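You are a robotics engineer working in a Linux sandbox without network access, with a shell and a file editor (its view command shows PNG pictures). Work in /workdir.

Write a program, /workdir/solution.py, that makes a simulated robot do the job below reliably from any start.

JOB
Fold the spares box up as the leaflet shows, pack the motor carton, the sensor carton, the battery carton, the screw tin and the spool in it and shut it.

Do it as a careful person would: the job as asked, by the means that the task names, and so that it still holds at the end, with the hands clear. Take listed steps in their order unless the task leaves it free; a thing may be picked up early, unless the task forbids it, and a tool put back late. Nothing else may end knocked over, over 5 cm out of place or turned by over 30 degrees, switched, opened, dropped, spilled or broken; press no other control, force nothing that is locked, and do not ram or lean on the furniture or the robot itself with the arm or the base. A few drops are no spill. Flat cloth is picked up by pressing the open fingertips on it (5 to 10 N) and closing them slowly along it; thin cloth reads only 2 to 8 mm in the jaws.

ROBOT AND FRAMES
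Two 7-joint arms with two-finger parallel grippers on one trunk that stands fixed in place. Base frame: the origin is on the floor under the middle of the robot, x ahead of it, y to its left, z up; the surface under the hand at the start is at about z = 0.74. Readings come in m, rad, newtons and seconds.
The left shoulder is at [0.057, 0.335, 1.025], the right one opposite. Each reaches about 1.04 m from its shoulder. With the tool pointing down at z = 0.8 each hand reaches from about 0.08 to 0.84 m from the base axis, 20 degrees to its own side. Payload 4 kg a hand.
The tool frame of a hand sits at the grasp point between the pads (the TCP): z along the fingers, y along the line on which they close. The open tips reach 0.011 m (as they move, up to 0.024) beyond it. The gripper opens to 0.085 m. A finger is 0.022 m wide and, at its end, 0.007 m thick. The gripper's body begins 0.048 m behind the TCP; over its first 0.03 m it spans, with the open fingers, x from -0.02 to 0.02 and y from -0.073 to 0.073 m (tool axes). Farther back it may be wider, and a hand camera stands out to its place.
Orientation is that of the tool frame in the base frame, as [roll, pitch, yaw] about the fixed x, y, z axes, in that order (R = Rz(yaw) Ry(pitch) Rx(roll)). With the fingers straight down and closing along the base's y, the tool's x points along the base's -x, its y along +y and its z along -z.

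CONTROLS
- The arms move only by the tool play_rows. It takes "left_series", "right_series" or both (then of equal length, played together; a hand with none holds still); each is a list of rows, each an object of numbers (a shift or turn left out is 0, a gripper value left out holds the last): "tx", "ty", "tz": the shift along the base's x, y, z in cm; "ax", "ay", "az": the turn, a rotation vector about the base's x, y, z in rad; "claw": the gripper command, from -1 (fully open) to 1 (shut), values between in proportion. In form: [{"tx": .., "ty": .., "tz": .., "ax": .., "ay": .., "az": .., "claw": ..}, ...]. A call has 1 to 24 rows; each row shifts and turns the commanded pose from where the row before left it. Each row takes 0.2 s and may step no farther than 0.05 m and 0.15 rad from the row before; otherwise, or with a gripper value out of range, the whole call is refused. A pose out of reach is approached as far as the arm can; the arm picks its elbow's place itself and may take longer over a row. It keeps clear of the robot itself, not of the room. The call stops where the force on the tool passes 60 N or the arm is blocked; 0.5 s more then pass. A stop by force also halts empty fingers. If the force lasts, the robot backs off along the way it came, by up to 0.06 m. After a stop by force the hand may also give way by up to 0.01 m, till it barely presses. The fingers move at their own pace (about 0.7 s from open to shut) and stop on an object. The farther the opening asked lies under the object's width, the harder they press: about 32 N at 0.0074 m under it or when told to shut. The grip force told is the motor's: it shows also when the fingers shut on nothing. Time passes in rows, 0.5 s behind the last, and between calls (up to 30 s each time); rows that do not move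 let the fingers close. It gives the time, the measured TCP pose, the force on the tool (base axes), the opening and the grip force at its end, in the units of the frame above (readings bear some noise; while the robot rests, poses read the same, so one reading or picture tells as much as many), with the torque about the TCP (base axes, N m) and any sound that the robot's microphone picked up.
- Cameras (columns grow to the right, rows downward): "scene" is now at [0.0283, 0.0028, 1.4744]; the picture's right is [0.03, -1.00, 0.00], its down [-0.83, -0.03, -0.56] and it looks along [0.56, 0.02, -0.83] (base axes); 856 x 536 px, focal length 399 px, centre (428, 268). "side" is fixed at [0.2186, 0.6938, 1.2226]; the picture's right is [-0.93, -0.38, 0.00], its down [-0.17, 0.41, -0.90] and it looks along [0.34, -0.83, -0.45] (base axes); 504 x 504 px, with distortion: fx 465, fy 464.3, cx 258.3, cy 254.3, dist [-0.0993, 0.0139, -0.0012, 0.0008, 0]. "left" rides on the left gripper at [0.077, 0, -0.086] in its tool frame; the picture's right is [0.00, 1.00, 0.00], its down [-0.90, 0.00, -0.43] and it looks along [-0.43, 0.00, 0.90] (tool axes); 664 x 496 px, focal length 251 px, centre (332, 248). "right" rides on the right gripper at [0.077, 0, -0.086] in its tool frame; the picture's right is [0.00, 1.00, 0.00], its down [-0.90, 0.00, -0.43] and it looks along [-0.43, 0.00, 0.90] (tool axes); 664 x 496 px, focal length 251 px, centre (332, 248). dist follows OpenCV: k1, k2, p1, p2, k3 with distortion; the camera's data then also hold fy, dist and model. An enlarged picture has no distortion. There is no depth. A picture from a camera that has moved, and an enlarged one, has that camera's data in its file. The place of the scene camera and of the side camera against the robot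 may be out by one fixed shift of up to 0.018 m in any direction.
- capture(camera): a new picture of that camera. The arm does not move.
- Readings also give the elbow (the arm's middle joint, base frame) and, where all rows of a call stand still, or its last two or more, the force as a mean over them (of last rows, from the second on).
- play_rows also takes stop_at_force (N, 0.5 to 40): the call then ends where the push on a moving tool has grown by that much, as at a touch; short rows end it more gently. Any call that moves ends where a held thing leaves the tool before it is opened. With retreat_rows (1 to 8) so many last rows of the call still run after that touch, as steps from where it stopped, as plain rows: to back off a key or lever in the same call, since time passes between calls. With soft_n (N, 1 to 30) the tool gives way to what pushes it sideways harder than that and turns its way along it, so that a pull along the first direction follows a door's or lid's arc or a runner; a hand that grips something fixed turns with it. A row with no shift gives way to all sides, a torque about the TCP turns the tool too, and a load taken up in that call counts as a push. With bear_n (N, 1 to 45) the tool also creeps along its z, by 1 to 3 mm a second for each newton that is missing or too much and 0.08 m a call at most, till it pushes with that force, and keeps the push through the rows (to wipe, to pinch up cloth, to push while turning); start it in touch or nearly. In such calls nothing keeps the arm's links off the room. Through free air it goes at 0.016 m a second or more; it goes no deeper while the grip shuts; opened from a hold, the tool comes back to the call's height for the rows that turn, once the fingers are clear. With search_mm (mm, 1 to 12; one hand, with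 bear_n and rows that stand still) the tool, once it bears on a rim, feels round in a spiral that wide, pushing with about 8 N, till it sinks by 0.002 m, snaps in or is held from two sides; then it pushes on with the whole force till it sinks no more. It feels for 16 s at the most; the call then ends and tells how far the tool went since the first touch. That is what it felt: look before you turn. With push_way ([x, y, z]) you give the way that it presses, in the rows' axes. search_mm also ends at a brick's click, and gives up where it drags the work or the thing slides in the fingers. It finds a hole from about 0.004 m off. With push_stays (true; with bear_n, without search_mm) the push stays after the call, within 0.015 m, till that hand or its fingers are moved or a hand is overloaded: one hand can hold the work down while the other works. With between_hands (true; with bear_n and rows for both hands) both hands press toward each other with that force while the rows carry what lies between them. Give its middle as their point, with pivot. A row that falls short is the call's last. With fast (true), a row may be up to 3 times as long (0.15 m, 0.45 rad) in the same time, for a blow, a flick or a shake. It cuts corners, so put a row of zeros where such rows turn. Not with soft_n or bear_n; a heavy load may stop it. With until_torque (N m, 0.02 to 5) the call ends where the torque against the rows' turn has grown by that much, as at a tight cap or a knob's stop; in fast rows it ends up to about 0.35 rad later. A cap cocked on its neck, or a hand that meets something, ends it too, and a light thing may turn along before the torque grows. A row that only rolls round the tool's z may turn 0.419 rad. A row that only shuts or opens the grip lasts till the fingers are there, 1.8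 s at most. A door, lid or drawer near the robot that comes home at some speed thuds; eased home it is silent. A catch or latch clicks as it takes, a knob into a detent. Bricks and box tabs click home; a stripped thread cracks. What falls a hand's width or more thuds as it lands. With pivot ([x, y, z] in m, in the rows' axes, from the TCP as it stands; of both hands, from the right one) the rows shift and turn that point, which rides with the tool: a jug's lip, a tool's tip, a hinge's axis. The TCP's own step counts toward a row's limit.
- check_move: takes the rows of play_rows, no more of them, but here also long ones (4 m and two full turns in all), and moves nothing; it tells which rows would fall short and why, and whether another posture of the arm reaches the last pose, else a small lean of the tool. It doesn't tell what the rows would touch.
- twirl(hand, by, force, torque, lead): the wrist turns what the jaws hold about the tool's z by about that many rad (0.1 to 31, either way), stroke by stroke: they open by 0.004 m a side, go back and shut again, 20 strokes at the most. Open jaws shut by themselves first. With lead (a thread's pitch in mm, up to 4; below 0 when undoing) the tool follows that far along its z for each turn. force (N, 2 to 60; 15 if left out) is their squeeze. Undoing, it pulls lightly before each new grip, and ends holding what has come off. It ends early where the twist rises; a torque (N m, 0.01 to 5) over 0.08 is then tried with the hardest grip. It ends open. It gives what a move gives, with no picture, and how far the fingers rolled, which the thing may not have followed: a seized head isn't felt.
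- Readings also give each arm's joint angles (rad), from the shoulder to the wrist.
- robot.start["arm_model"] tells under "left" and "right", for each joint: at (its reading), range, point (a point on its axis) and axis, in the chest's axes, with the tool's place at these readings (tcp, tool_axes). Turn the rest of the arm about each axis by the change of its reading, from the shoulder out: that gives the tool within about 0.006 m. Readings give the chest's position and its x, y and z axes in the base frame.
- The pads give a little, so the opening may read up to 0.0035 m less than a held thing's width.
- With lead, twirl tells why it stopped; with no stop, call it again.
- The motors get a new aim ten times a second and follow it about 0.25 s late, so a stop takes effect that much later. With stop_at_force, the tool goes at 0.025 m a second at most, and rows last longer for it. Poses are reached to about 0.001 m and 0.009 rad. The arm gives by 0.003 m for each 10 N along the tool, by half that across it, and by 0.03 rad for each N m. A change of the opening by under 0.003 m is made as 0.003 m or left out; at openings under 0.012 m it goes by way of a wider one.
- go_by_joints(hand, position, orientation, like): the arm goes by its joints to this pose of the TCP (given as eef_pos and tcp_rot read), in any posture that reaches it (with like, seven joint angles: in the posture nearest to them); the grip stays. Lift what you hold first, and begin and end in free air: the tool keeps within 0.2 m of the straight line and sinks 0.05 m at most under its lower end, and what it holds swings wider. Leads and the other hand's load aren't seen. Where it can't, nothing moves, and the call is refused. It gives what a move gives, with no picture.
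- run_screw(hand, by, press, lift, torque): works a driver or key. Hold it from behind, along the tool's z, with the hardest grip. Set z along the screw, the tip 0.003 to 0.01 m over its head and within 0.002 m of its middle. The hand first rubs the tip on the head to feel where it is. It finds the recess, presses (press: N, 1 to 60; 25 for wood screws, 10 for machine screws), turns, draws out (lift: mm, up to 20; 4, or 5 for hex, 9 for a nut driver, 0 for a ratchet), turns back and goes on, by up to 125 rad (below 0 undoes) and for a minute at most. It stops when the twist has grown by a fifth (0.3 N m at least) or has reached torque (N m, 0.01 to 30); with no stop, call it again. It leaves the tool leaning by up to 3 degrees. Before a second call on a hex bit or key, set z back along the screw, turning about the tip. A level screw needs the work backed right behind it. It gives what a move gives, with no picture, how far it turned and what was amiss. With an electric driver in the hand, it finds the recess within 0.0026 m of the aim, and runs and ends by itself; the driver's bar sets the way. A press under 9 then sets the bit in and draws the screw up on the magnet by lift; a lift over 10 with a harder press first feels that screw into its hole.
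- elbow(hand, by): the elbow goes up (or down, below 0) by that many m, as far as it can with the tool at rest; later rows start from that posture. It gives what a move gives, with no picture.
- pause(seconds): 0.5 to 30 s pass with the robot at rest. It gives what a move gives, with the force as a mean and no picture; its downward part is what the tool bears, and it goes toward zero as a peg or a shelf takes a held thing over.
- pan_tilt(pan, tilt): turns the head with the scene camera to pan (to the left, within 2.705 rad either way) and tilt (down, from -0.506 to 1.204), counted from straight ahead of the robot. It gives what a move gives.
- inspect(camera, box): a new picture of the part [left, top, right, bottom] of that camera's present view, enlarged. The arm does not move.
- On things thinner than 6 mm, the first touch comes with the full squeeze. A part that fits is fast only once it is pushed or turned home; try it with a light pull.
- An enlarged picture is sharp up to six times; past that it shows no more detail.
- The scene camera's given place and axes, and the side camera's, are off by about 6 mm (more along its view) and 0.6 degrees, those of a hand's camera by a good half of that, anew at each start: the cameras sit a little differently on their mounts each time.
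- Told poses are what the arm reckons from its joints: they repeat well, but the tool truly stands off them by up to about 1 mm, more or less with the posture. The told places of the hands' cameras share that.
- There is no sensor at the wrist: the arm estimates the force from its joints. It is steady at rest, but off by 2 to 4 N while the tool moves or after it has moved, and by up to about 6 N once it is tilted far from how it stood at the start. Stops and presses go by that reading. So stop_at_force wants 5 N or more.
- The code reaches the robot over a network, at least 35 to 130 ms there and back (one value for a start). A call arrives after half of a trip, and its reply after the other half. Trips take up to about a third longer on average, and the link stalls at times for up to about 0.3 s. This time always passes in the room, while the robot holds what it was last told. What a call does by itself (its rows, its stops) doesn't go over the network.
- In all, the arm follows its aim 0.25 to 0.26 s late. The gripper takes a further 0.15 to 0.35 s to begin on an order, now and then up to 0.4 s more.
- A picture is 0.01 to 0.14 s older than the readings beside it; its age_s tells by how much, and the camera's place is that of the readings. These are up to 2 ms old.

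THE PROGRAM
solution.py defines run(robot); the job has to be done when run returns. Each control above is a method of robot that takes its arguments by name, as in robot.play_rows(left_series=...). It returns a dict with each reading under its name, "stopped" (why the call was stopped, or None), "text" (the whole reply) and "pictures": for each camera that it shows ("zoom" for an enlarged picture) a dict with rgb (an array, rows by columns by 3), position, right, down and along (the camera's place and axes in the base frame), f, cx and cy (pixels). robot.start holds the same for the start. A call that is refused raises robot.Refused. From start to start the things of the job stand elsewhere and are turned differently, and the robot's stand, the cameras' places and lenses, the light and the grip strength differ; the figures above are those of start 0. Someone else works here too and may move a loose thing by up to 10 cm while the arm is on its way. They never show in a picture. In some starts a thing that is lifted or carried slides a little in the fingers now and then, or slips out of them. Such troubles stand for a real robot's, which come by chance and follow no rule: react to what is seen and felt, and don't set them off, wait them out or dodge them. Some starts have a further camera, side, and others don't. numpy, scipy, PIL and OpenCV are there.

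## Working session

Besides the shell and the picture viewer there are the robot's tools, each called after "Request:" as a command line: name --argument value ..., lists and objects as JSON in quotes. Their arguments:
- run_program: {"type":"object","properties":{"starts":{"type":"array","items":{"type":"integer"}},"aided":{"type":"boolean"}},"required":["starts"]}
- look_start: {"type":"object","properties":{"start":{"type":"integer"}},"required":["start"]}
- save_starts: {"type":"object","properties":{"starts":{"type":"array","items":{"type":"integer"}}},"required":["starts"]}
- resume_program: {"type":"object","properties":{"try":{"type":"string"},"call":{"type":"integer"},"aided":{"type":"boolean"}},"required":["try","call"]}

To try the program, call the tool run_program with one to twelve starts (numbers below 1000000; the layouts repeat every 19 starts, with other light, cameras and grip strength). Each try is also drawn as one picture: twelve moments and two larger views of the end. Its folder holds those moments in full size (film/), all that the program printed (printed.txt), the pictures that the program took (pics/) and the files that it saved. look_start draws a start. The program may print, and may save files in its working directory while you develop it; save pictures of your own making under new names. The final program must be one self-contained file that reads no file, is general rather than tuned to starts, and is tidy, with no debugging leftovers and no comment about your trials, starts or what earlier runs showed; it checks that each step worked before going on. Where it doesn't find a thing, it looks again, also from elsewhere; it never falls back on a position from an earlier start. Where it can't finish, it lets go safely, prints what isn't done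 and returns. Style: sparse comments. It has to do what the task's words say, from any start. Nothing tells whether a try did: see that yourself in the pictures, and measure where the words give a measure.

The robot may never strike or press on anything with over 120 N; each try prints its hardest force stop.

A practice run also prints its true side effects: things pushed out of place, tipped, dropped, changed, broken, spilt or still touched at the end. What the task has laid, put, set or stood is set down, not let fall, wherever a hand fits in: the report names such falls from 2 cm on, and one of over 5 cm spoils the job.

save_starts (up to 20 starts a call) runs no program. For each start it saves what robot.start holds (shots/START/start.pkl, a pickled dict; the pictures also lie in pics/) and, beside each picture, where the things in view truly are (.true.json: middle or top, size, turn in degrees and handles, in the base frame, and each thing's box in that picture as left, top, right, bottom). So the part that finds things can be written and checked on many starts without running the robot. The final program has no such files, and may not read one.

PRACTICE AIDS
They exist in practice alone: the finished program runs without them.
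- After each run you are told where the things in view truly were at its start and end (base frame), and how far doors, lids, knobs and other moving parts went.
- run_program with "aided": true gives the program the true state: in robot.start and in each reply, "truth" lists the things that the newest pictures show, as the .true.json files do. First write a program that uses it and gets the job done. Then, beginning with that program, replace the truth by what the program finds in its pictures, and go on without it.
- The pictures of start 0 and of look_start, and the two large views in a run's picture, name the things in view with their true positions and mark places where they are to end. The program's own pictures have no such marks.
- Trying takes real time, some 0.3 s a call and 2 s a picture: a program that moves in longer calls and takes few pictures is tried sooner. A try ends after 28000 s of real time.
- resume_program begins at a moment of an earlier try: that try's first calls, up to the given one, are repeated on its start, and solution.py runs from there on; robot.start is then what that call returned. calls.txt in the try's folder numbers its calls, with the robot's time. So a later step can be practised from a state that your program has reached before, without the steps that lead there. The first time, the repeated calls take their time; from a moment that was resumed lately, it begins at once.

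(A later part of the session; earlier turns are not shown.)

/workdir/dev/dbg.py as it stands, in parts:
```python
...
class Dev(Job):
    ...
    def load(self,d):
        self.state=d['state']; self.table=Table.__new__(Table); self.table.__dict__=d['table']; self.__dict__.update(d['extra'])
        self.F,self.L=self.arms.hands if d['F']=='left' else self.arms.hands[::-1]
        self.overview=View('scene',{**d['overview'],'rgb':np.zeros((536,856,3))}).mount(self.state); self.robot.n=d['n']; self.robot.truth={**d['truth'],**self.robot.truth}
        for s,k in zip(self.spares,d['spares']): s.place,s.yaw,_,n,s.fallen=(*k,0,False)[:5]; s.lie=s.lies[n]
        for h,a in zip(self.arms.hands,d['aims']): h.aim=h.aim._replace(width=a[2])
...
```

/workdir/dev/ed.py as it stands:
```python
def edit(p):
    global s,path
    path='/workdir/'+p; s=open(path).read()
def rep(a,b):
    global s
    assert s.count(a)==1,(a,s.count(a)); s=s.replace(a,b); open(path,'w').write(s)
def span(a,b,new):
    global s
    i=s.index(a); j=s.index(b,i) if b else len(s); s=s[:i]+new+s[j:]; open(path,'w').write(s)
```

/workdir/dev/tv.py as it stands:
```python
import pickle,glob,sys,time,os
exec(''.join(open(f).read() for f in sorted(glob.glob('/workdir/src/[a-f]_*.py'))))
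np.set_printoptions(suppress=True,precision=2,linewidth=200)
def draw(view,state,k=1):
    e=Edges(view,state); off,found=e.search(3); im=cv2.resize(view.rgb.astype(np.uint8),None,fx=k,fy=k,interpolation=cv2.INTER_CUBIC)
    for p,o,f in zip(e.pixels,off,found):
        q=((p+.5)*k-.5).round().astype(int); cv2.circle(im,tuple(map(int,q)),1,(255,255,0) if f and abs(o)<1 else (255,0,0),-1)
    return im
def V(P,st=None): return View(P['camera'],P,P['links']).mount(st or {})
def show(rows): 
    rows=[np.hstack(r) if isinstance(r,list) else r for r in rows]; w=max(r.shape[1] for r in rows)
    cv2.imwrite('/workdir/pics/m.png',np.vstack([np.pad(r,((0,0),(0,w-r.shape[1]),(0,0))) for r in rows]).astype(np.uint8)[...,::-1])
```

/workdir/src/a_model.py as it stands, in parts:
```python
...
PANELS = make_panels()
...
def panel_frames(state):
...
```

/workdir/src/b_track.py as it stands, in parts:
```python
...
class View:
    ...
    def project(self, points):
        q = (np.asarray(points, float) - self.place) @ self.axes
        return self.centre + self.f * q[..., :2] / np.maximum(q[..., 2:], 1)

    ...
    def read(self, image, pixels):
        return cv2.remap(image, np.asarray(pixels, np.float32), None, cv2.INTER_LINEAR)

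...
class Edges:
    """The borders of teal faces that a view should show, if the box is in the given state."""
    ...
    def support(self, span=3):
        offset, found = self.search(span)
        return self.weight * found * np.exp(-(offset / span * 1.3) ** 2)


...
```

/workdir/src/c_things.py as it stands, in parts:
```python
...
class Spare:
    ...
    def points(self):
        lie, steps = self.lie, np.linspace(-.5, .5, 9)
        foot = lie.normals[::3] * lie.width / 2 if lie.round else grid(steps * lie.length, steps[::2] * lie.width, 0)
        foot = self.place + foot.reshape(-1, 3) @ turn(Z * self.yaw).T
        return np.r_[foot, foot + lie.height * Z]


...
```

Request:
run_program --starts '[1,2,3,7,11,14]' --aided true

```text
start 1: the program ran to its end; ended at 504 s after 241 calls; force stops 0; side effects: none; picture: runs/055_start1/film.png
truly, at the start (base frame, m): spares box middle [0.382, -0.108, 0.741], turned -1.0 degrees; motor carton middle [0.587, 0.038, 0.75], turned 0.0 degrees; spares box inside top [0.382, -0.106, 0.743], turned -1.0 degrees; sensor carton middle [0.613, 0.122, 0.749], turned -84.0 degrees; battery carton middle [0.629, -0.086, 0.748], turned -96.0 degrees; screw tin middle [0.678, 0.04, 0.748], turned 67.0 degrees; spool middle [0.582, -0.202, 0.749], turned -131.0 degrees; spares box right front ear middle [0.496, -0.212, 0.741], turned to -0.0 degrees (shut 90.0, open 0.0); contact cleaner bottle middle [0.525, -0.408, 0.79], turned -90.0 degrees; spares box wall top middle [0.38, -0.236, 0.741], turned to -0.0 degrees (shut 90.0, open 0.0); spares box inner wall middle [0.38, -0.263, 0.741], turned to 0.0 degrees (shut 90.0, open 0.0); spares box front wall middle [0.381, -0.209, 0.741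], turned to -0.0 degrees (shut 90.0, open 0.0); glue remover bottle middle [0.465, -0.408, 0.777], turned -90.0 degrees; alcohol bottle middle [0.403, -0.408, 0.786], turned -90.0 degrees; spares box right lid wing middle [0.489, 0.09, 0.741], turned to 0.0 degrees (shut 90.0, open 0.0); spares box right side middle [0.497, -0.109, 0.741], turned to 0.0 degrees (shut 90.0, open 0.0)
truly, at the end (base frame, m): spares box middle [0.423, -0.027, 0.742], turned -1.0 degrees; motor carton middle [0.588, 0.278, 0.75], turned 0.0 degrees; spares box inside top [0.423, -0.025, 0.743], turned -1.0 degrees; sensor carton middle [0.613, 0.122, 0.749], turned -84.0 degrees; battery carton middle [0.662, -0.118, 0.748], turned -96.0 degrees; screw tin middle [0.678, 0.04, 0.748], turned 67.0 degrees; spool middle [0.582, -0.202, 0.749], turned -131.0 degrees; alcohol bottle middle [0.403, -0.408, 0.786], turned -90.0 degrees; glue remover bottle middle [0.465, -0.408, 0.777], turned -90.0 degrees; flux bottle middle [0.342, -0.408, 0.772], turned -90.0 degrees; contact cleaner bottle middle [0.525, -0.408, 0.79], turned -90.0 degrees; lens fluid bottle middle [0.285, -0.408, 0.781], turned -90.0 degrees; main controller module middle [0.525, 0.497, 0.746], turned -90.0 degrees; spares box lid flap middle [0.427, 0.26, 0.742], turned to 0.0 degrees (shut 90.0, open 0.0); cleaning caddy middle [0.37, -0.6, 0.754], turned -90.0 degrees; motor driver module middle [0.587, 0.51, 0.75], turned -90.0 degrees
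truly, parts that move: spares box right front ear turns from 90 (shut) to 0 (open) degrees: -0 at the start, -13.6 to 147.5 on the way, 87 at the end; spares box wall top turns from 90 (shut) to 0 (open) degrees: -0 at the start, -0 to -0 on the way, -0 at the end; spares box inner wall turns from 90 (shut) to 0 (open) degrees: 0 at the start, 0 to 0 on the way, -0 at the end; spares box front wall turns from 90 (shut) to 0 (open) degrees: -0 at the start, -0 to -0 on the way, 0 at the end; spares box right lid wing turns from 90 (shut) to 0 (open) degrees: 0 at the start, 0 to 0 on the way, 0 at the end; spares box right side turns from 90 (shut) to 0 (open) degrees: 0 at the start, 0 to 141 on the way, 80.6 at the end; spares box left lid wing turns from 90 (shut) to 0 (open) degrees: 0 at the start, 0 to 0 on the way, 0 at the end; spares box lid turns from 90 (shut) to 0 (open) degrees: 0 at the start, -0.1 to 0 on the way, -0 at the end
# 0 d the spares 0
# 1 make room 38
 T 65 424 -54 1.6 e -3.6 -26.0 2.6 a0.06 
# 2 ar side wall 87
 T 100 430 -31 -2.1 e 0.7 -0.5 -0.1 a0.94 si-=24(25)
 T 106 431 -30 -2.2 e 0.5 -0.5 -0.2 a0.94 si-=84(~84)
# 3 ar side wall 106
 T 118 437 -32 -0.5 e -0.0 -1.0 0.5 a0.93 si+=21(21)
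 T 124 434 -31 -0.4 e -0.2 -0.4 -0.4 a0.77 si+=87(~86)
# 4 ar front ear 124
 T 140 435 -32 -0.5 e 0.7 -0.8 0.5 a0.71 fe-=88(~87)
# 5 ar front ear 140
 T 156 435 -33 -0.7 e 0.5 -0.7 0.3 a0.68 fe+=88(~88)
# 6 far back ear 156
 T 174 437 -32 -0.7 e 0.7 -1.1 0.3 a0.69 be-=88(~88)
# 7 ear back ear 174
 T 201 423 -29 -0.4 e 0.1 -0.6 -0.4 a0.71 be+=1(~88)
FAILED 201 fold the near back ear : the back ear+ rests at 1 degrees
 T 204 423 -29 -0.4 e 0.1 -0.5 -0.4 a0.70 be+=1(~88)
 T 221 423 -28 -0.5 e 0.1 -1.0 0.5 a0.69 be+=1(~89)
FAILED 221 fold the near back ear : the back ear+ rests at 1 degrees
 T 224 423 -28 -0.6 e 0.1 -0.9 0.4 a0.70 be+=1(~89)
 T 241 423 -28 -0.6 e 0.3 -0.9 0.4 a0.69 be+=1(~90)
FAILED 241 fold the near back ear : the back ear+ rests at 1 degrees
END 7 call 241 x=423 y=-27 ya=-1 fe-=87 to=-0 in=-0 fr=0 wi-=0 si-=81 wi+=0 li=-0 be+=90 ba=-0 fl=0 be-=88 si+=82 fe+=87 201 fold the near back ear: the back ear+ rests at 1 degrees 221 fold the near back ear: the back ear+ rests at 1 degrees 241 fold the near back ear: the back ear+ rests at 1 degrees

start 2: the program ran to its end; ended at 881 s after 426 calls; force stops 0; side effects: none; picture: runs/055_start2/film.png
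truly, at the start (base frame, m): spares box middle [0.499, -0.05, 0.741], turned 156.0 degrees; motor carton middle [0.72, 0.259, 0.75], turned -94.0 degrees; spares box inside top [0.498, -0.052, 0.743], turned 156.0 degrees; sensor carton middle [0.73, 0.048, 0.749], turned -54.0 degrees; battery carton middle [0.678, -0.126, 0.748], turned 63.0 degrees; screw tin middle [0.734, -0.035, 0.748], turned 5.0 degrees; spool middle [0.775, -0.115, 0.749], turned 84.0 degrees; spares box left lid wing middle [0.515, -0.275, 0.741], turned to 0.0 degrees (shut 90.0, open 0.0); spares box lid middle [0.419, -0.23, 0.741], turned to -0.0 degrees (shut 90.0, open 0.0); spares box right front ear middle [0.434, 0.09, 0.741], turned to -0.0 degrees (shut 90.0, open 0.0); spares box inner wall middle [0.561, 0.091, 0.741], turned to -0.0 degrees (shut 90.0, open 0.0); alcohol bottle middle [0.503, -0.408, 0.786], turned -90.0 degrees; spares box left back ear middle [0.564, -0.189, 0.741], turned to 0.0 degrees (shut 90.0, open 0.0); spares box back wall middle [0.458, -0.143, 0.741], turned to -0.0 degrees (shut 90.0, open 0.0); spares box wall top middle [0.55, 0.067, 0.741], turned to -0.0 degrees (shut 90.0, open 0.0); flux bottle middle [0.442, -0.408, 0.772], turned -90.0 degrees
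truly, at the end (base frame, m): spares box middle [0.495, 0.02, 0.741], turned 178.0 degrees; motor carton middle [0.457, 0.047, 0.753], turned 178.0 degrees; spares box inside top [0.494, 0.018, 0.743], turned 178.0 degrees; sensor carton middle [0.543, -0.011, 0.752], turned 178.0 degrees; battery carton middle [0.536, 0.044, 0.751], turned 178.0 degrees; screw tin middle [0.434, -0.005, 0.751], turned 4.0 degrees; spool middle [0.484, -0.011, 0.752], turned 80.0 degrees; lens fluid bottle middle [0.385, -0.408, 0.781], turned -90.0 degrees; flux bottle middle [0.442, -0.408, 0.772], turned -90.0 degrees; alcohol bottle middle [0.503, -0.408, 0.786], turned -90.0 degrees; glue remover bottle middle [0.565, -0.408, 0.777], turned -90.0 degrees; cleaning caddy middle [0.47, -0.6, 0.754], turned -90.0 degrees; contact cleaner bottle middle [0.625, -0.408, 0.79], turned -90.0 degrees; main controller module middle [0.625, 0.497, 0.746], turned -90.0 degrees; motor driver module middle [0.687, 0.51, 0.75], turned -90.0 degrees; blue cloth middle [0.659, -0.599, 0.75], its own corners [[0.597, -0.461, 0.741], [0.596, -0.747, 0.741], [0.739, -0.738, 0.741], [0.71, -0.447, 0.743]], 45% lying open
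truly, parts that move: spares box left lid wing turns from 90 (shut) to 0 (open) degrees: 0 at the start, 0 to 166.5 on the way, 97.9 at the end; spares box lid turns from 90 (shut) to 0 (open) degrees: -0 at the start, -4 to 92.3 on the way, 92.3 at the end; spares box right front ear turns from 90 (shut) to 0 (open) degrees: -0 at the start, -20 to 149.4 on the way, 89.6 at the end; spares box inner wall turns from 90 (shut) to 0 (open) degrees: -0 at the start, -0 to 125.9 on the way, 88.4 at the end; spares box left back ear turns from 90 (shut) to 0 (open) degrees: 0 at the start, -11.7 to 148 on the way, 89.4 at the end; spares box back wall turns from 90 (shut) to 0 (open) degrees: -0 at the start, -0.1 to 90.5 on the way, 87.4 at the end; spares box wall top turns from 90 (shut) to 0 (open) degrees: -0 at the start, -0 to 92.3 on the way, 90.7 at the end; spares box lid flap turns from 90 (shut) to 0 (open) degrees: 0 at the start, 0 to 106.5 on the way, 87.2 at the end
# 0 d the spares 0
# 1 make room 37
 T 48 505 19 173.8 e -0.2 0.5 -0.2 a0.94 
# 2 ar side wall 57
 T 70 501 25 180.4 e -0.3 0.3 0.4 a0.93 si-=23(25)
 T 76 502 22 180.4 e 0.0 -0.0 0.4 a0.94 si-=83(~83)
# 3 ar side wall 76
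 T 88 507 24 179.2 e -0.8 -0.2 0.2 a0.90 si+=21(21)
 T 94 500 23 179.2 e -0.6 -0.0 0.2 a0.79 si+=86(~85)
# 4 ar front ear 94
 T 110 502 24 179.4 e -0.5 -0.0 0.4 a0.76 fe-=87(~86)
# 5 ar front ear 110
 T 126 502 25 179.6 e -0.4 0.1 -0.4 a0.72 fe+=89(~88)
# 6 far back ear 126
 T 144 503 24 179.7 e -0.2 -0.1 -0.3 a0.75 be-=87(~88)
# 7 ear back ear 144
 T 171 491 18 179.8 e -0.8 0.1 -0.2 a0.80 be+=88(~88)
# 8 e front wall 171
 T 184 494 23 179.9 e -0.5 0.2 -0.1 a0.74 to=21(0)
 T 189 496 24 179.9 e -0.2 0.2 -0.1 a0.71 fr=52(51) to=21(1)
# 9 e front wall 189
  !! 209 ['heard: click, click']
 T 215 501 25 180.6 e -0.3 0.2 -0.4 a0.72 fr=89(~89)
# 10 old the flap 215
 T 227 504 20 180.6 e 0.3 -0.5 -0.4 a0.63 fl=24(23)
 T 233 503 20 180.6 e -0.3 0.1 -0.4 a0.72 fl=57(57)
# 11 he near wing 233
 T 255 491 17 180.7 e -0.2 -0.3 -0.3 a0.60 wi+=20(20)
 T 261 485 19 180.5 e 0.6 -0.0 -0.5 a0.68 wi+=102(100)
# 12 the far wing 261
 T 273 491 14 179.7 e 0.3 0.3 -0.3 a0.63 wi-=23(25)
 T 279 493 18 179.8 e 0.5 0.2 -0.2 a0.68 wi-=100(~100)
# 13 he back wall 279
 T 294 495 15 178.4 e -0.2 -0.1 0.4 a0.67 ba=25(25)
 T 304 494 16 178.5 e -0.6 0.6 -0.5 a0.66 ba=44(~43) wi-=98(~98)
# 14 motor carton 304
# 15 ensor carton 323
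# 16 ttery carton 342
 S 344 batter scene 4 0.52 [ 677 -125    0] lie 1 e [-0.6  1.2] -0
# 17 he screw tin 362
 S 380 screw  right 25 0.51 [439 -10   3] lie 0 e [ 3.6 -0.3] 0
# 18 ck the spool 381
# 19 the contents 401
 S 403 screw  scene 4 0.53 [435 -10   3] lie 1 e [-0.5  0. ] 0
# 20 shut the lid 403
  !! 417 ['stopped in row 4 (right hand): the held thing left the tool; the commanded pose is now the measured one']
 T 426 495 19 178.5 e 0.0 -0.9 0.5 a0.54 ba=87(~87) li=94(~92) fl=60(~87)
END 21 call 426 x=495 y=20 ya=178 wi-=98 li=92 fe+=90 in=88 be-=89 ba=87 to=91 fl=87 si+=89 be+=89 fr=89 si-=89 fe-=90 wi+=100

start 3: the program ran to its end; ended at 871 s after 430 calls; force stops 0; side effects: none; picture: runs/055_start3/film.png
truly, at the start (base frame, m): spares box middle [0.549, 0.092, 0.741], turned -168.0 degrees; motor carton middle [0.756, 0.037, 0.75], turned 105.0 degrees; spares box inside top [0.55, 0.091, 0.743], turned -168.0 degrees; sensor carton middle [0.778, 0.203, 0.749], turned 153.0 degrees; battery carton middle [0.803, 0.264, 0.748], turned -177.0 degrees; screw tin middle [0.769, -0.209, 0.748], turned 179.0 degrees; spool middle [0.803, -0.042, 0.749], turned 91.0 degrees; alcohol bottle middle [0.553, -0.308, 0.786], turned -90.0 degrees; spares box right lid wing middle [0.488, -0.125, 0.741], turned to 0.0 degrees (shut 90.0, open 0.0); flux bottle middle [0.492, -0.308, 0.772], turned -90.0 degrees; lens fluid bottle middle [0.435, -0.308, 0.781], turned -90.0 degrees; spares box lid flap middle [0.61, -0.189, 0.741], turned to 0.0 degrees (shut 90.0, open 0.0); glue remover bottle middle [0.615, -0.308, 0.777], turned -90.0 degrees; spares box lid middle [0.591, -0.1, 0.741], turned to 0.0 degrees (shut 90.0, open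 0.0); contact cleaner bottle middle [0.675, -0.308, 0.79], turned -90.0 degrees; spares box right back ear middle [0.458, -0.03, 0.741], turned to 0.0 degrees (shut 90.0, open 0.0)
truly, at the end (base frame, m): spares box middle [0.538, 0.112, 0.741], turned 180.0 degrees; motor carton middle [0.502, 0.141, 0.753], turned 0.0 degrees; spares box inside top [0.538, 0.111, 0.743], turned 180.0 degrees; sensor carton middle [0.589, 0.084, 0.752], turned 0.0 degrees; battery carton middle [0.581, 0.137, 0.751], turned -180.0 degrees; screw tin middle [0.482, 0.084, 0.751], turned 179.0 degrees; spool middle [0.532, 0.078, 0.752], turned 92.0 degrees; lens fluid bottle middle [0.435, -0.308, 0.781], turned -90.0 degrees; flux bottle middle [0.492, -0.308, 0.772], turned -90.0 degrees; cleaning caddy middle [0.52, -0.5, 0.754], turned -90.0 degrees; alcohol bottle middle [0.553, -0.308, 0.786], turned -90.0 degrees; glue remover bottle middle [0.615, -0.308, 0.777], turned -90.0 degrees; spares box right front ear middle [0.476, 0.186, 0.766], turned to 89.6 degrees (shut 90.0, open 0.0); spares box wall top middle [0.538, 0.186, 0.789], turned to 91.2 degrees (shut 90.0, open 0.0); spares box front wall middle [0.538, 0.189, 0.766], turned to 89.4 degrees (shut 90.0, open 0.0); spares box inner wall middle [0.538, 0.182, 0.766], turned to 87.9 degrees (shut 90.0, open 0.0)
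truly, parts that move: spares box right lid wing turns from 90 (shut) to 0 (open) degrees: 0 at the start, 0 to 167.5 on the way, 100.1 at the end; spares box lid flap turns from 90 (shut) to 0 (open) degrees: 0 at the start, 0 to 106.7 on the way, 87.2 at the end; spares box lid turns from 90 (shut) to 0 (open) degrees: 0 at the start, -2.4 to 92.4 on the way, 92.4 at the end; spares box right back ear turns from 90 (shut) to 0 (open) degrees: 0 at the start, -23.1 to 148.5 on the way, 89.4 at the end; spares box inner wall turns from 90 (shut) to 0 (open) degrees: 0 at the start, 0 to 123 on the way, 87.9 at the end; spares box wall top turns from 90 (shut) to 0 (open) degrees: -0 at the start, -0.1 to 93 on the way, 91.2 at the end; spares box right front ear turns from 90 (shut) to 0 (open) degrees: -0 at the start, -23.1 to 148.2 on the way, 89.6 at the end; spares box front wall turns from 90 (shut) to 0 (open) degrees: -0 at the start, -0 to 91.6 on the way, 89.4 at the end
# 0 d the spares 0
# 1 make room 38
 T 48 533 119 184.1 e 0.1 0.5 0.1 a0.90 
# 2 ar side wall 57
 T 70 540 128 182.7 e -0.2 0.5 -0.3 a0.93 si-=24(25)
 T 76 541 123 182.8 e 0.5 0.5 -0.2 a0.93 si-=83(~83)
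# 3 ar side wall 76
 T 88 546 125 181.4 e 0.0 0.8 0.4 a0.89 si+=21(21)
 T 94 538 123 181.4 e 0.1 0.7 0.4 a0.77 si+=87(~86)
# 4 ar front ear 94
 T 110 540 124 181.6 e 0.8 -0.1 -0.4 a0.76 fe-=87(~87)
# 5 ar front ear 110
 T 126 539 126 181.9 e 0.2 0.6 -0.1 a0.73 fe+=88(88)
# 6 far back ear 126
 T 144 541 124 182.1 e -0.0 0.5 0.1 a0.73 be-=84(~87)
# 7 ear back ear 144
 T 160 541 125 182.5 e -0.4 0.7 0.5 a0.76 be+=88(~88)
# 8 e front wall 160
 T 173 545 130 182.5 e -0.3 0.3 0.5 a0.73 to=20(-0)
 T 178 546 132 182.5 e -0.1 0.5 -0.5 a0.70 fr=52(51) to=20(1)
# 9 e front wall 178
  !! 198 ['heard: click, click']
 T 204 553 135 183.8 e 0.7 0.8 -0.2 a0.66 fr=90(89)
# 10 old the flap 204
 T 214 532 118 180.9 e 1.3 -0.0 -0.1 a0.68 
 T 225 536 114 180.9 e 1.6 0.6 -0.1 a0.64 fl=25(25)
 T 231 534 112 180.9 e 0.7 0.3 -0.1 a0.66 fl=58(~57)
# 11 he near wing 231
 T 244 536 110 181.7 e 1.6 1.0 -0.3 a0.58 wi+=21(21)
 T 250 530 112 181.5 e 0.7 0.5 -0.5 a0.61 wi+=101(~100)
# 12 the far wing 250
 T 262 536 107 180.4 e 1.0 0.2 -0.6 a0.65 wi-=23(25)
 T 268 537 110 180.6 e 1.0 0.4 -0.4 a0.63 wi-=99(~98)
# 13 he back wall 268
 T 283 539 108 179.8 e 0.8 0.5 -0.2 a0.66 ba=24(24)
 T 293 539 109 180.0 e 1.3 0.6 0.0 a0.57 ba=43(~43) wi-=98(~98)
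# 14 motor carton 293
  !! 302 ['stopped in row 5 (left hand): the held thing left the tool; the commanded pose is now the measured one']
FAILED 302 pack the motor carton : stopped in row 5 (left hand): the held thing left the tool; the commanded pose is now the measured one
 T 305 539 109 180.0 e 1.4 0.6 -0.0 a0.57 ba=43(~43) wi-=98(~98)
 S 307 motor  scene 4 0.40 [748  39   0] lie 2 e [-5.6 -0. ] -0
# 15 ensor carton 324
# 16 ttery carton 343
# 17 he screw tin 362
# 18 ck the spool 382
# 19 the contents 402
 S 404 screw  scene 4 0.56 [482  80   3] lie 0 e [ 0.1 -0.3] 0
# 20 shut the lid 404
 T 426 539 113 180.0 e 1.3 0.9 0.0 a0.43 ba=84(~87) li=95(~92) fl=95(~87)
 T 430 539 113 180.0 e 1.2 0.9 -0.0 a0.42 ba=84(~87) li=95(~92) fl=85(~87)
END 21 call 430 x=538 y=112 ya=180 wi+=100 fl=87 li=92 be+=89 in=88 to=91 fe+=90 fr=89 si+=90 ba=87 be-=89 fe-=90 si-=90 wi-=98 302 pack the motor carton: stopped in row 5 (left hand): the held thing left the tool; the comman

start 7: the program ran to its end; ended at 1037 s after 529 calls; force stops 0; side effects: none; picture: runs/055_start7/film.png
truly, at the start (base frame, m): spares box middle [0.45, 0.058, 0.741], turned -6.0 degrees; motor carton middle [0.677, 0.179, 0.75], turned -5.0 degrees; spares box inside top [0.45, 0.059, 0.743], turned -6.0 degrees; sensor carton middle [0.756, 0.062, 0.749], turned -44.0 degrees; battery carton middle [0.755, 0.192, 0.748], turned -159.0 degrees; screw tin middle [0.678, -0.095, 0.748], turned 50.0 degrees; spool middle [0.602, -0.22, 0.749], turned -152.0 degrees; alcohol bottle middle [0.503, -0.408, 0.786], turned -90.0 degrees; spares box back wall middle [0.46, 0.158, 0.741], turned to -0.0 degrees (shut 90.0, open 0.0); spares box inner wall middle [0.434, -0.097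, 0.741], turned to 0.0 degrees (shut 90.0, open 0.0); spares box left back ear middle [0.345, 0.169, 0.741], turned to 0.0 degrees (shut 90.0, open 0.0); glue remover bottle middle [0.565, -0.408, 0.777], turned -90.0 degrees; spares box lid middle [0.469, 0.253, 0.741], turned to -0.0 degrees (shut 90.0, open 0.0); spares box wall top middle [0.437, -0.07, 0.741], turned to 0.0 degrees (shut 90.0, open 0.0); flux bottle middle [0.442, -0.408, 0.772], turned -90.0 degrees; contact cleaner bottle middle [0.625, -0.408, 0.79], turned -90.0 degrees
truly, at the end (base frame, m): spares box middle [0.5, 0.0, 0.741], turned 1.0 degrees; motor carton middle [0.462, -0.027, 0.753], turned 1.0 degrees; spares box inside top [0.5, 0.001, 0.743], turned 1.0 degrees; sensor carton middle [0.549, 0.03, 0.752], turned 2.0 degrees; battery carton middle [0.544, -0.023, 0.751], turned -179.0 degrees; screw tin middle [0.443, 0.027, 0.751], turned 56.0 degrees; spool middle [0.492, 0.033, 0.752], turned -151.0 degrees; lens fluid bottle middle [0.385, -0.408, 0.781], turned -90.0 degrees; flux bottle middle [0.442, -0.408, 0.772], turned -90.0 degrees; alcohol bottle middle [0.503, -0.408, 0.786], turned -90.0 degrees; glue remover bottle middle [0.565, -0.408, 0.777], turned -90.0 degrees; contact cleaner bottle middle [0.625, -0.408, 0.79], turned -90.0 degrees; cleaning caddy middle [0.47, -0.6, 0.754], turned -90.0 degrees; main controller module middle [0.625, 0.497, 0.746], turned -90.0 degrees; motor driver module middle [0.687, 0.51, 0.75], turned -90.0 degrees; blue cloth middle [0.659, -0.599, 0.75], its own corners [[0.597, -0.461, 0.741], [0.596, -0.747, 0.741], [0.739, -0.738, 0.741], [0.71, -0.447, 0.743]], 45% lying open
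truly, parts that move: spares box back wall turns from 90 (shut) to 0 (open) degrees: -0 at the start, -0.1 to 90.5 on the way, 87.3 at the end; spares box inner wall turns from 90 (shut) to 0 (open) degrees: 0 at the start, 0 to 126 on the way, 88.6 at the end; spares box left back ear turns from 90 (shut) to 0 (open) degrees: 0 at the start, -17.3 to 148.7 on the way, 89.4 at the end; spares box lid turns from 90 (shut) to 0 (open) degrees: -0 at the start, -2.2 to 91.8 on the way, 91.8 at the end; spares box wall top turns from 90 (shut) to 0 (open) degrees: 0 at the start, 0 to 92.3 on the way, 90.6 at the end; spares box lid flap turns from 90 (shut) to 0 (open) degrees: -0 at the start, -0 to 108.5 on the way, 87.7 at the end; spares box left lid wing turns from 90 (shut) to 0 (open) degrees: 0 at the start, 0 to 164.7 on the way, 98.4 at the end; spares box left side turns from 90 (shut) to 0 (open) degrees: -0 at the start, -0 to 142.3 on the way, 89.4 at the end
91   0] lie 1 e [-1.7 -0.6] -0
 T 311 495 2 358.5 e -0.8 -0.3 -0.5 a0.60 wi+=20(21)
 T 317 490 -0 358.8 e -0.3 -0.3 -0.2 a0.68 wi+=100(98)
# 12 the far wing 317
 S 319 batter scene 4 0.49 [753 191   0] lie 1 e [-1.8 -0.7] 0
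 S 319 batter scene 105 0.49 [753 191   0] lie 1 e [-1.8 -0.7] 0
 T 333 495 5 359.8 e -0.5 0.1 -0.2 a0.63 wi-=24(25)
 T 339 497 2 359.8 e 0.0 -0.3 -0.2 a0.69 wi-=98(~98)
# 13 he back wall 339
 S 341 batter scene 4 0.50 [753 191   0] lie 1 e [-1.7 -0.7] 0
 S 341 batter scene 105 0.50 [753 191   0] lie 1 e [-1.7 -0.7] 0
 T 358 499 4 360.7 e -1.0 -0.8 -0.3 a0.69 ba=24(24)
 T 368 499 4 360.6 e -0.6 0.0 -0.4 a0.58 ba=43(~43) wi-=96(~97)
# 14 motor carton 368
# 15 ensor carton 388
  !! 397 ['stopped in row 5 (left hand): the held thing left the tool; the commanded pose is now the measured one']
FAILED 397 pack the sensor carton : stopped in row 5 (left hand): the held thing left the tool; the commanded pose is now the measured one
 T 400 499 4 360.6 e -0.8 -0.1 -0.4 a0.61 ba=43(~43) wi-=96(~97)
 S 402 sensor scene 4 0.02 [681  50   0] lie 2 e [-60.   -9.7] 62
# 16 ttery carton 419
  !! 428 ['stopped in row 4 (left hand): the held thing left the tool; the commanded pose is now the measured one']
FAILED 428 pack the battery carton : stopped in row 4 (left hand): the held thing left the tool; the commanded pose is now the measured one
 T 431 499 4 360.6 e -0.7 0.0 -0.4 a0.60 ba=43(~43) wi-=96(~97)
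 S 433 batter scene 4 0.01 [724 137   0] lie 0 e [-31.3 -54.6] 81
# 17 he screw tin 451
FAILED 459 pack the screw tin : the screw tin is not in the fingers
 T 462 499 4 360.5 e -0.6 0.0 -0.5 a0.58 ba=43(~43) wi-=96(~97)
 S 464 screw  scene 4 0.01 [ 697 -123    0] lie 1 e [  9.9 -81.2] 0
# 18 ck the spool 481
# 19 the contents 500
# 20 shut the lid 502
  !! 516 ['stopped in row 4 (left hand): the held thing left the tool; the commanded pose is now the measured one']
 T 525 499 -0 360.4 e -0.8 -0.4 -0.6 a0.46 ba=86(~87) li=95(~92) fl=95(~88)
 T 529 499 -0 360.4 e -0.8 -0.4 -0.6 a0.46 ba=86(~87) li=95(~92) fl=95(~88)
END 21 call 529 x=500 y=0 ya=1 ba=87 in=89 be+=89 li=92 to=91 fl=88 wi+=98 si+=89 fr=89 si-=89 fe-=90 wi-=97 be-=89 fe+=90 152 fold the near front ear: the front ear+ rests at -1 degrees 397 pack the sensor carton: stopped in row 5 (left hand): the held thing left the tool; the comman 428 pack the battery carton: stopped in row 4 (left hand): the held thing left the tool; the comman 459 pack the screw tin: the screw tin is not in the fingers

start 11: the program ran to its end; ended at 490 s after 249 calls; force stops 0; side effects: none; picture: runs/055_start11/film.png
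truly, at the start (base frame, m): spares box middle [0.446, -0.009, 0.741], turned 172.0 degrees; motor carton middle [0.658, 0.243, 0.75], turned -3.0 degrees; spares box inside top [0.445, -0.011, 0.743], turned 172.0 degrees; sensor carton middle [0.623, 0.163, 0.749], turned -125.0 degrees; battery carton middle [0.655, 0.059, 0.748], turned -53.0 degrees; screw tin middle [0.656, -0.207, 0.748], turned -53.0 degrees; spool middle [0.638, -0.111, 0.749], turned -71.0 degrees; contact cleaner bottle middle [0.575, -0.358, 0.79], turned -90.0 degrees; glue remover bottle middle [0.515, -0.358, 0.777], turned -90.0 degrees; alcohol bottle middle [0.453, -0.358, 0.786], turned -90.0 degrees; spares box left lid wing middle [0.523, -0.221, 0.741], turned to 0.0 degrees (shut 90.0, open 0.0); flux bottle middle [0.392, -0.358, 0.772], turned -90.0 degrees; spares box lid flap middle [0.406, -0.294, 0.741], turned to 0.0 degrees (shut 90.0, open 0.0); spares box left back ear middle [0.546, -0.124, 0.741], turned to 0.0 degrees (shut 90.0, open 0.0); spares box lid middle [0.419, -0.204, 0.741], turned to 0.0 degrees (shut 90.0, open 0.0); lens fluid bottle middle [0.335, -0.358, 0.781], turned -90.0 degrees
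truly, at the end (base frame, m): spares box middle [0.447, 0.073, 0.742], turned -179.0 degrees; motor carton middle [0.658, 0.243, 0.75], turned -3.0 degrees; spares box inside top [0.447, 0.071, 0.743], turned -179.0 degrees; sensor carton middle [0.558, 0.327, 0.749], turned -121.0 degrees; battery carton middle [0.655, 0.059, 0.748], turned -53.0 degrees; screw tin middle [0.656, -0.207, 0.748], turned -53.0 degrees; spool middle [0.671, -0.101, 0.749], turned -71.0 degrees; alcohol bottle middle [0.453, -0.358, 0.786], turned -90.0 degrees; flux bottle middle [0.392, -0.358, 0.772], turned -90.0 degrees; lens fluid bottle middle [0.335, -0.358, 0.781], turned -90.0 degrees; glue remover bottle middle [0.515, -0.358, 0.777], turned -90.0 degrees; cleaning caddy middle [0.42, -0.55, 0.754], turned -90.0 degrees; contact cleaner bottle middle [0.575, -0.358, 0.79], turned -90.0 degrees; spares box inner wall middle [0.443, 0.228, 0.742], turned to -0.0 degrees (shut 90.0, open 0.0); main controller module middle [0.575, 0.547, 0.746], turned -90.0 degrees; spares box lid flap middle [0.454, -0.215, 0.742], turned to 0.0 degrees (shut 90.0, open 0.0)
truly, parts that move: spares box left lid wing turns from 90 (shut) to 0 (open) degrees: 0 at the start, 0 to 0.1 on the way, 0.1 at the end; spares box lid flap turns from 90 (shut) to 0 (open) degrees: 0 at the start, 0 to 0 on the way, 0 at the end; spares box left back ear turns from 90 (shut) to 0 (open) degrees: 0 at the start, -14.2 to 146.2 on the way, 86.5 at the end; spares box lid turns from 90 (shut) to 0 (open) degrees: 0 at the start, -0.1 to 0 on the way, -0 at the end; spares box right side turns from 90 (shut) to 0 (open) degrees: 0 at the start, 0 to 143.4 on the way, 82.2 at the end; spares box right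 front ear turns from 90 (shut) to 0 (open) degrees: -0 at the start, -20.3 to 149.1 on the way, 88.2 at the end; spares box right back ear turns from 90 (shut) to 0 (open) degrees: 0 at the start, -20.3 to 149.5 on the way, 88.5 at the end; spares box front wall turns from 90 (shut) to 0 (open) degrees: -0 at the start, -0 to -0 on the way, 0 at the end
# 0 d the spares 0
# 1 make room 38
FAILED 46 make room : the sensor carton is not in the fingers
 S 51 sensor scene 4 0.00 [624 164   0] lie 0 e [ 66.8 -70.5] -59
 T 76 448 53 177.4 e -0.6 -17.7 -0.6 a0.36 
# 2 ar side wall 89
 T 102 446 73 181.4 e 0.4 -0.4 -0.6 a0.94 si-=27(26)
 T 108 448 71 181.5 e -0.5 -0.2 -0.5 a0.94 si-=84(~84)
# 3 ar side wall 108
 T 137 453 73 180.3 e -0.3 0.1 0.3 a0.92 si+=21(21)
 T 143 446 72 180.3 e 0.1 -0.0 -0.7 a0.78 si+=86(~85)
# 4 ar front ear 143
 T 159 447 73 180.4 e 0.3 -0.1 -0.6 a0.74 fe-=88(~87)
# 5 ar front ear 159
 T 175 447 74 180.6 e 0.3 -0.3 -0.4 a0.76 fe+=89(~88)
# 6 far back ear 175
 T 193 448 73 180.6 e -0.6 -0.1 -0.4 a0.79 be-=84(~86)
# 7 ear back ear 193
 T 209 448 73 180.9 e -0.3 -0.2 -0.1 a0.75 be+=1(~88)
FAILED 209 fold the near back ear : the back ear+ rests at 1 degrees
 T 212 448 73 180.9 e -0.3 -0.2 -0.1 a0.73 be+=1(~88)
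 T 229 447 73 181.1 e 0.3 -0.5 0.1 a0.77 be+=1(~88)
FAILED 229 fold the near back ear : the back ear+ rests at 1 degrees
 T 232 447 73 181.1 e 0.3 -0.5 0.1 a0.76 be+=1(~88)
 T 249 447 73 181.3 e -0.2 -0.4 0.3 a0.74 be+=1(~88)
FAILED 249 fold the near back ear : the back ear+ rests at 1 degrees
END 7 call 249 x=447 y=73 ya=-179 wi-=0 fl=0 be-=86 li=-0 si+=82 fe+=88 be+=88 fr=0 to=-0 ba=-0 wi+=0 fe-=87 in=-0 si-=83 46 make room: the sensor carton is not in the fingers 209 fold the near back ear: the back ear+ rests at 1 degrees 229 fold the near back ear: the back ear+ rests at 1 degrees 249 fold the near back ear: the back ear+ rests at 1 degrees

start 14: the program ran to its end; ended at 980 s after 505 calls; force stops 0; side effects: none; picture: runs/055_start14/film.png
truly, at the start (base frame, m): spares box middle [0.399, 0.109, 0.741], turned 9.0 degrees; motor carton middle [0.583, 0.183, 0.75], turned -57.0 degrees; spares box inside top [0.398, 0.111, 0.743], turned 9.0 degrees; sensor carton middle [0.559, 0.276, 0.749], turned -115.0 degrees; battery carton middle [0.599, 0.045, 0.748], turned 126.0 degrees; screw tin middle [0.666, 0.215, 0.748], turned 113.0 degrees; spool middle [0.619, -0.041, 0.749], turned 130.0 degrees; alcohol bottle middle [0.403, -0.258, 0.786], turned -90.0 degrees; contact cleaner bottle middle [0.525, -0.258, 0.79], turned -90.0 degrees; glue remover bottle middle [0.465, -0.258, 0.777], turned -90.0 degrees; spares box inner wall middle [0.423, -0.044, 0.741], turned to 0.0 degrees (shut 90.0, open 0.0); spares box wall top middle [0.418, -0.018, 0.741], turned to -0.0 degrees (shut 90.0, open 0.0); spares box right lid wing middle [0.472, 0.322, 0.741], turned to 0.0 degrees (shut 90.0, open 0.0); flux bottle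 middle [0.342, -0.258, 0.772], turned -90.0 degrees; spares box front wall middle [0.414, 0.009, 0.741], turned to -0.0 degrees (shut 90.0, open 0.0); spares box lid flap middle [0.354, 0.393, 0.741], turned to 0.0 degrees (shut 90.0, open 0.0)
truly, at the end (base frame, m): spares box middle [0.433, 0.02, 0.741], turned 1.0 degrees; motor carton middle [0.395, -0.008, 0.753], turned -179.0 degrees; spares box inside top [0.433, 0.022, 0.743], turned 1.0 degrees; sensor carton middle [0.483, 0.05, 0.752], turned -179.0 degrees; battery carton middle [0.476, -0.004, 0.751], turned -180.0 degrees; screw tin middle [0.375, 0.048, 0.751], turned 119.0 degrees; spool middle [0.425, 0.052, 0.752], turned -143.0 degrees; cleaning caddy middle [0.37, -0.45, 0.754], turned -90.0 degrees; alcohol bottle middle [0.392, -0.267, 0.786], turned -80.0 degrees; glue remover bottle middle [0.465, -0.258, 0.777], turned -90.0 degrees; flux bottle middle [0.342, -0.258, 0.772], turned -90.0 degrees; blue cloth middle [0.558, -0.449, 0.75], its own corners [[0.496, -0.311, 0.741], [0.496, -0.597, 0.741], [0.639, -0.588, 0.741], [0.61, -0.297, 0.743]], 45% lying open; contact cleaner bottle middle [0.525, -0.258, 0.79], turned -90.0 degrees; lens fluid bottle middle [0.285, -0.258, 0.781], turned -90.0 degrees; main controller module middle [0.525, 0.647, 0.746], turned -90.0 degrees; motor driver module middle [0.587, 0.66, 0.75], turned -90.0 degrees
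truly, parts that move: spares box inner wall turns from 90 (shut) to 0 (open) degrees: 0 at the start, 0 to 122.8 on the way, 86.4 at the end; spares box wall top turns from 90 (shut) to 0 (open) degrees: -0 at the start, -0 to 94.3 on the way, 92.8 at the end; spares box right lid wing turns from 90 (shut) to 0 (open) degrees: 0 at the start, 0 to 169.4 on the way, 99.6 at the end; spares box front wall turns from 90 (shut) to 0 (open) degrees: -0 at the start, -0.1 to 91.8 on the way, 89.4 at the end; spares box lid flap turns from 90 (shut) to 0 (open) degrees: 0 at the start, 0 to 107.9 on the way, 86.8 at the end; spares box lid turns from 90 (shut) to 0 (open) degrees: 0 at the start, -3.8 to 92.8 on the way, 92.8 at the end; spares box left back ear turns from 90 (shut) to 0 (open) degrees: 0 at the start, -20.3 to 150.9 on the way, 89.4 at the end; spares box back wall turns from 90 (shut) to 0 (open) degrees: 0 at the start, -0.1 to 90.5 on the way, 87.4 at the end
# 0 d the spares 0
# 1 make room 38
 T 116 431 57 2.9 e -2.3 37.1 -0.1 a0.22 
# 2 ar side wall 129
 T 142 431 18 -0.5 e 0.2 -1.3 -0.5 a0.94 si-=25(25)
 T 148 433 18 -0.6 e -0.3 -0.5 -0.6 a0.94 si-=83(~82)
# 3 ar side wall 148
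 T 160 437 18 0.9 e 0.2 -1.5 -0.1 a0.94 si+=22(22)
 T 166 434 17 1.1 e 0.6 -0.5 0.1 a0.77 si+=86(~85)
# 4 ar front ear 166
 T 182 435 17 0.8 e 0.6 -0.9 -0.2 a0.76 fe-=87(~86)
# 5 ar front ear 182
 T 198 434 16 0.6 e 0.7 -0.7 -0.4 a0.74 fe+=88(~88)
# 6 far back ear 198
 T 216 436 17 1.0 e 0.4 -1.0 -0.0 a0.73 be-=87(~87)
# 7 ear back ear 216
 T 243 423 21 0.1 e -0.1 -0.6 0.1 a0.80 be+=89(~89)
# 8 e front wall 243
 T 256 424 17 0.0 e 0.3 -0.5 0.0 a0.75 to=21(0)
 T 261 425 16 0.1 e 0.5 -0.5 0.1 a0.72 fr=52(51) to=20(1)
# 9 e front wall 261
  !! 281 ['heard: click, click']
 T 287 428 14 -0.9 e 0.9 -1.4 0.1 a0.70 fr=89(~89)
# 10 old the flap 287
 T 299 432 20 -0.8 e 0.6 -0.4 0.2 a0.62 fl=25(27)
 T 305 430 20 -0.7 e 1.3 -1.0 0.3 a0.69 fl=59(58)
# 11 he near wing 305
 T 318 431 23 -1.3 e 0.5 -1.3 -0.3 a0.58 wi+=20(20)
 T 324 426 20 -1.1 e 1.0 -0.6 -0.1 a0.66 wi+=103(102)
# 12 the far wing 324
 T 336 431 26 -0.3 e 1.2 -0.4 -0.3 a0.61 wi-=23(25)
 T 342 431 23 -0.4 e 0.4 -1.0 -0.4 a0.66 wi-=102(~101)
# 13 he back wall 342
 T 357 433 25 0.6 e 0.5 -1.0 -0.4 a0.65 ba=25(25)
 T 367 433 24 0.5 e 1.2 -0.8 0.5 a0.55 ba=43(~43) wi-=99(~100)
# 14 motor carton 367
  !! 376 ['stopped in row 9 (left hand): the held thing left the tool; the commanded pose is now the measured one']
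FAILED 376 pack the motor carton : stopped in row 9 (left hand): the held thing left the tool; the commanded pose is now the measured one
 T 379 433 24 0.5 e 1.2 -0.8 0.5 a0.55 ba=43(~43) wi-=99(~100)
 S 381 motor  scene 4 0.41 [616 115   0] lie 0 e [-3.5 -1.4] -0
# 15 ensor carton 399
# 16 ttery carton 419
# 17 he screw tin 438
# 18 ck the spool 458
# 19 the contents 477
# 20 shut the lid 479
 T 501 434 19 0.6 e 0.6 -0.9 -0.4 a0.42 ba=86(~87) li=95(~93) fl=65(~87)
 T 505 434 19 0.6 e 0.6 -0.7 -0.4 a0.41 ba=86(~87) li=95(~93) fl=90(~87)
END 21 call 505 x=433 y=20 ya=1 in=86 to=93 wi-=100 fr=89 fl=87 li=93 be+=89 ba=87 si+=90 wi+=101 be-=89 fe+=90 fe-=90 si-=90 376 pack the motor carton: stopped in row 9 (left hand): the held thing left the tool; the comman
```

```bash
cd /workdir
cat > /tmp/a.py <<'E'
exec(open('/workdir/dev/tv.py').read())
ims=[]
for f in('055_start1/t0201','055_start11/t0209','055_start7/t0152','055_start2/t0171'):
    d=pickle.load(open(f'/workdir/runs/{f}.pkl','rb')); st=d['after']; v=V(d['view'],st); n=list(d['unsure'])[0]
    print(f,n,[(a,len(e.weight),round(float(e.support(4).sum()),1)) for a in range(-20,112,8) for e in[Edges(v,{**st,n:a},[n])]])
    st={**st,n:d['truth'][n]}; im=draw(v,st,2); c=(v.project(panel_frames(st)[n][1]+panel_frames(st)[n][0]@PANELS[n].points.mean(0))*2).astype(int)
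    ims.append(np.pad(im,((300,300),(300,300),(0,0)))[c[1]+50:c[1]+550,c[0]+70:c[0]+530])
show([ims])
E
python3 /tmp/a.py; ls runs/055_start14/film
```

```text
055_start1/t0201 back ear+ [(-20, 28, 1.7), (-12, 27, 1.9), (-4, 24, 2.2), (4, 16, 4.8), (12, 12, 0.8), (20, 12, 0.7), (28, 12, 0.6), (36, 11, 0.2), (44, 11, 0.4), (52, 11, 0.5), (60, 11, 0.7), (68, 4, 0.0), (76, 0, 0.0), (84, 0, 0.0), (92, 4, 0.0), (100, 11, 0.8), (108, 11, 0.4)]
055_start11/t0209 back ear+ [(-20, 28, 1.8), (-12, 28, 1.8), (-4, 24, 3.3), (4, 16, 5.5), (12, 12, 1.7), (20, 12, 1.6), (28, 12, 1.1), (36, 11, 0.5), (44, 11, 0.5), (52, 11, 0.6), (60, 11, 0.7), (68, 11, 0.8), (76, 4, 0.0), (84, 0, 0.0), (92, 0, 0.0), (100, 4, 0.0), (108, 11, 0.5)]
055_start7/t0152 front ear+ [(-20, 28, 1.0), (-12, 28, 1.9), (-4, 26, 6.7), (4, 14, 2.7), (12, 12, 0.9), (20, 11, 0.0), (28, 11, 0.0), (36, 11, 0.0), (44, 11, 0.0), (52, 11, 0.0), (60, 11, 0.0), (68, 4, 0.0), (76, 0, 0.0), (84, 0, 0.0), (92, 11, 4.7), (100, 11, 1.0), (108, 11, 1.8)]
055_start2/t0171 back ear+ [(-20, 28, 0.9), (-12, 26, 1.0), (-4, 24, 2.2), (4, 16, 4.8), (12, 12, 0.9), (20, 12, 0.8), (28, 12, 1.1), (36, 11, 0.0), (44, 11, 0.0), (52, 11, 0.3), (60, 11, 0.4), (68, 4, 0.0), (76, 0, 0.0), (84, 0, 0.0), (92, 11, 4.6), (100, 11, 1.0), (108, 11, 0.6)]
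00_0s.png
01_49s.png
02_85s.png
03_123s.png
04_174s.png
05_232s.png
06_338s.png
07_470s.png
08_654s.png
09_776s.png
10_906s.png
11_980s.png
```

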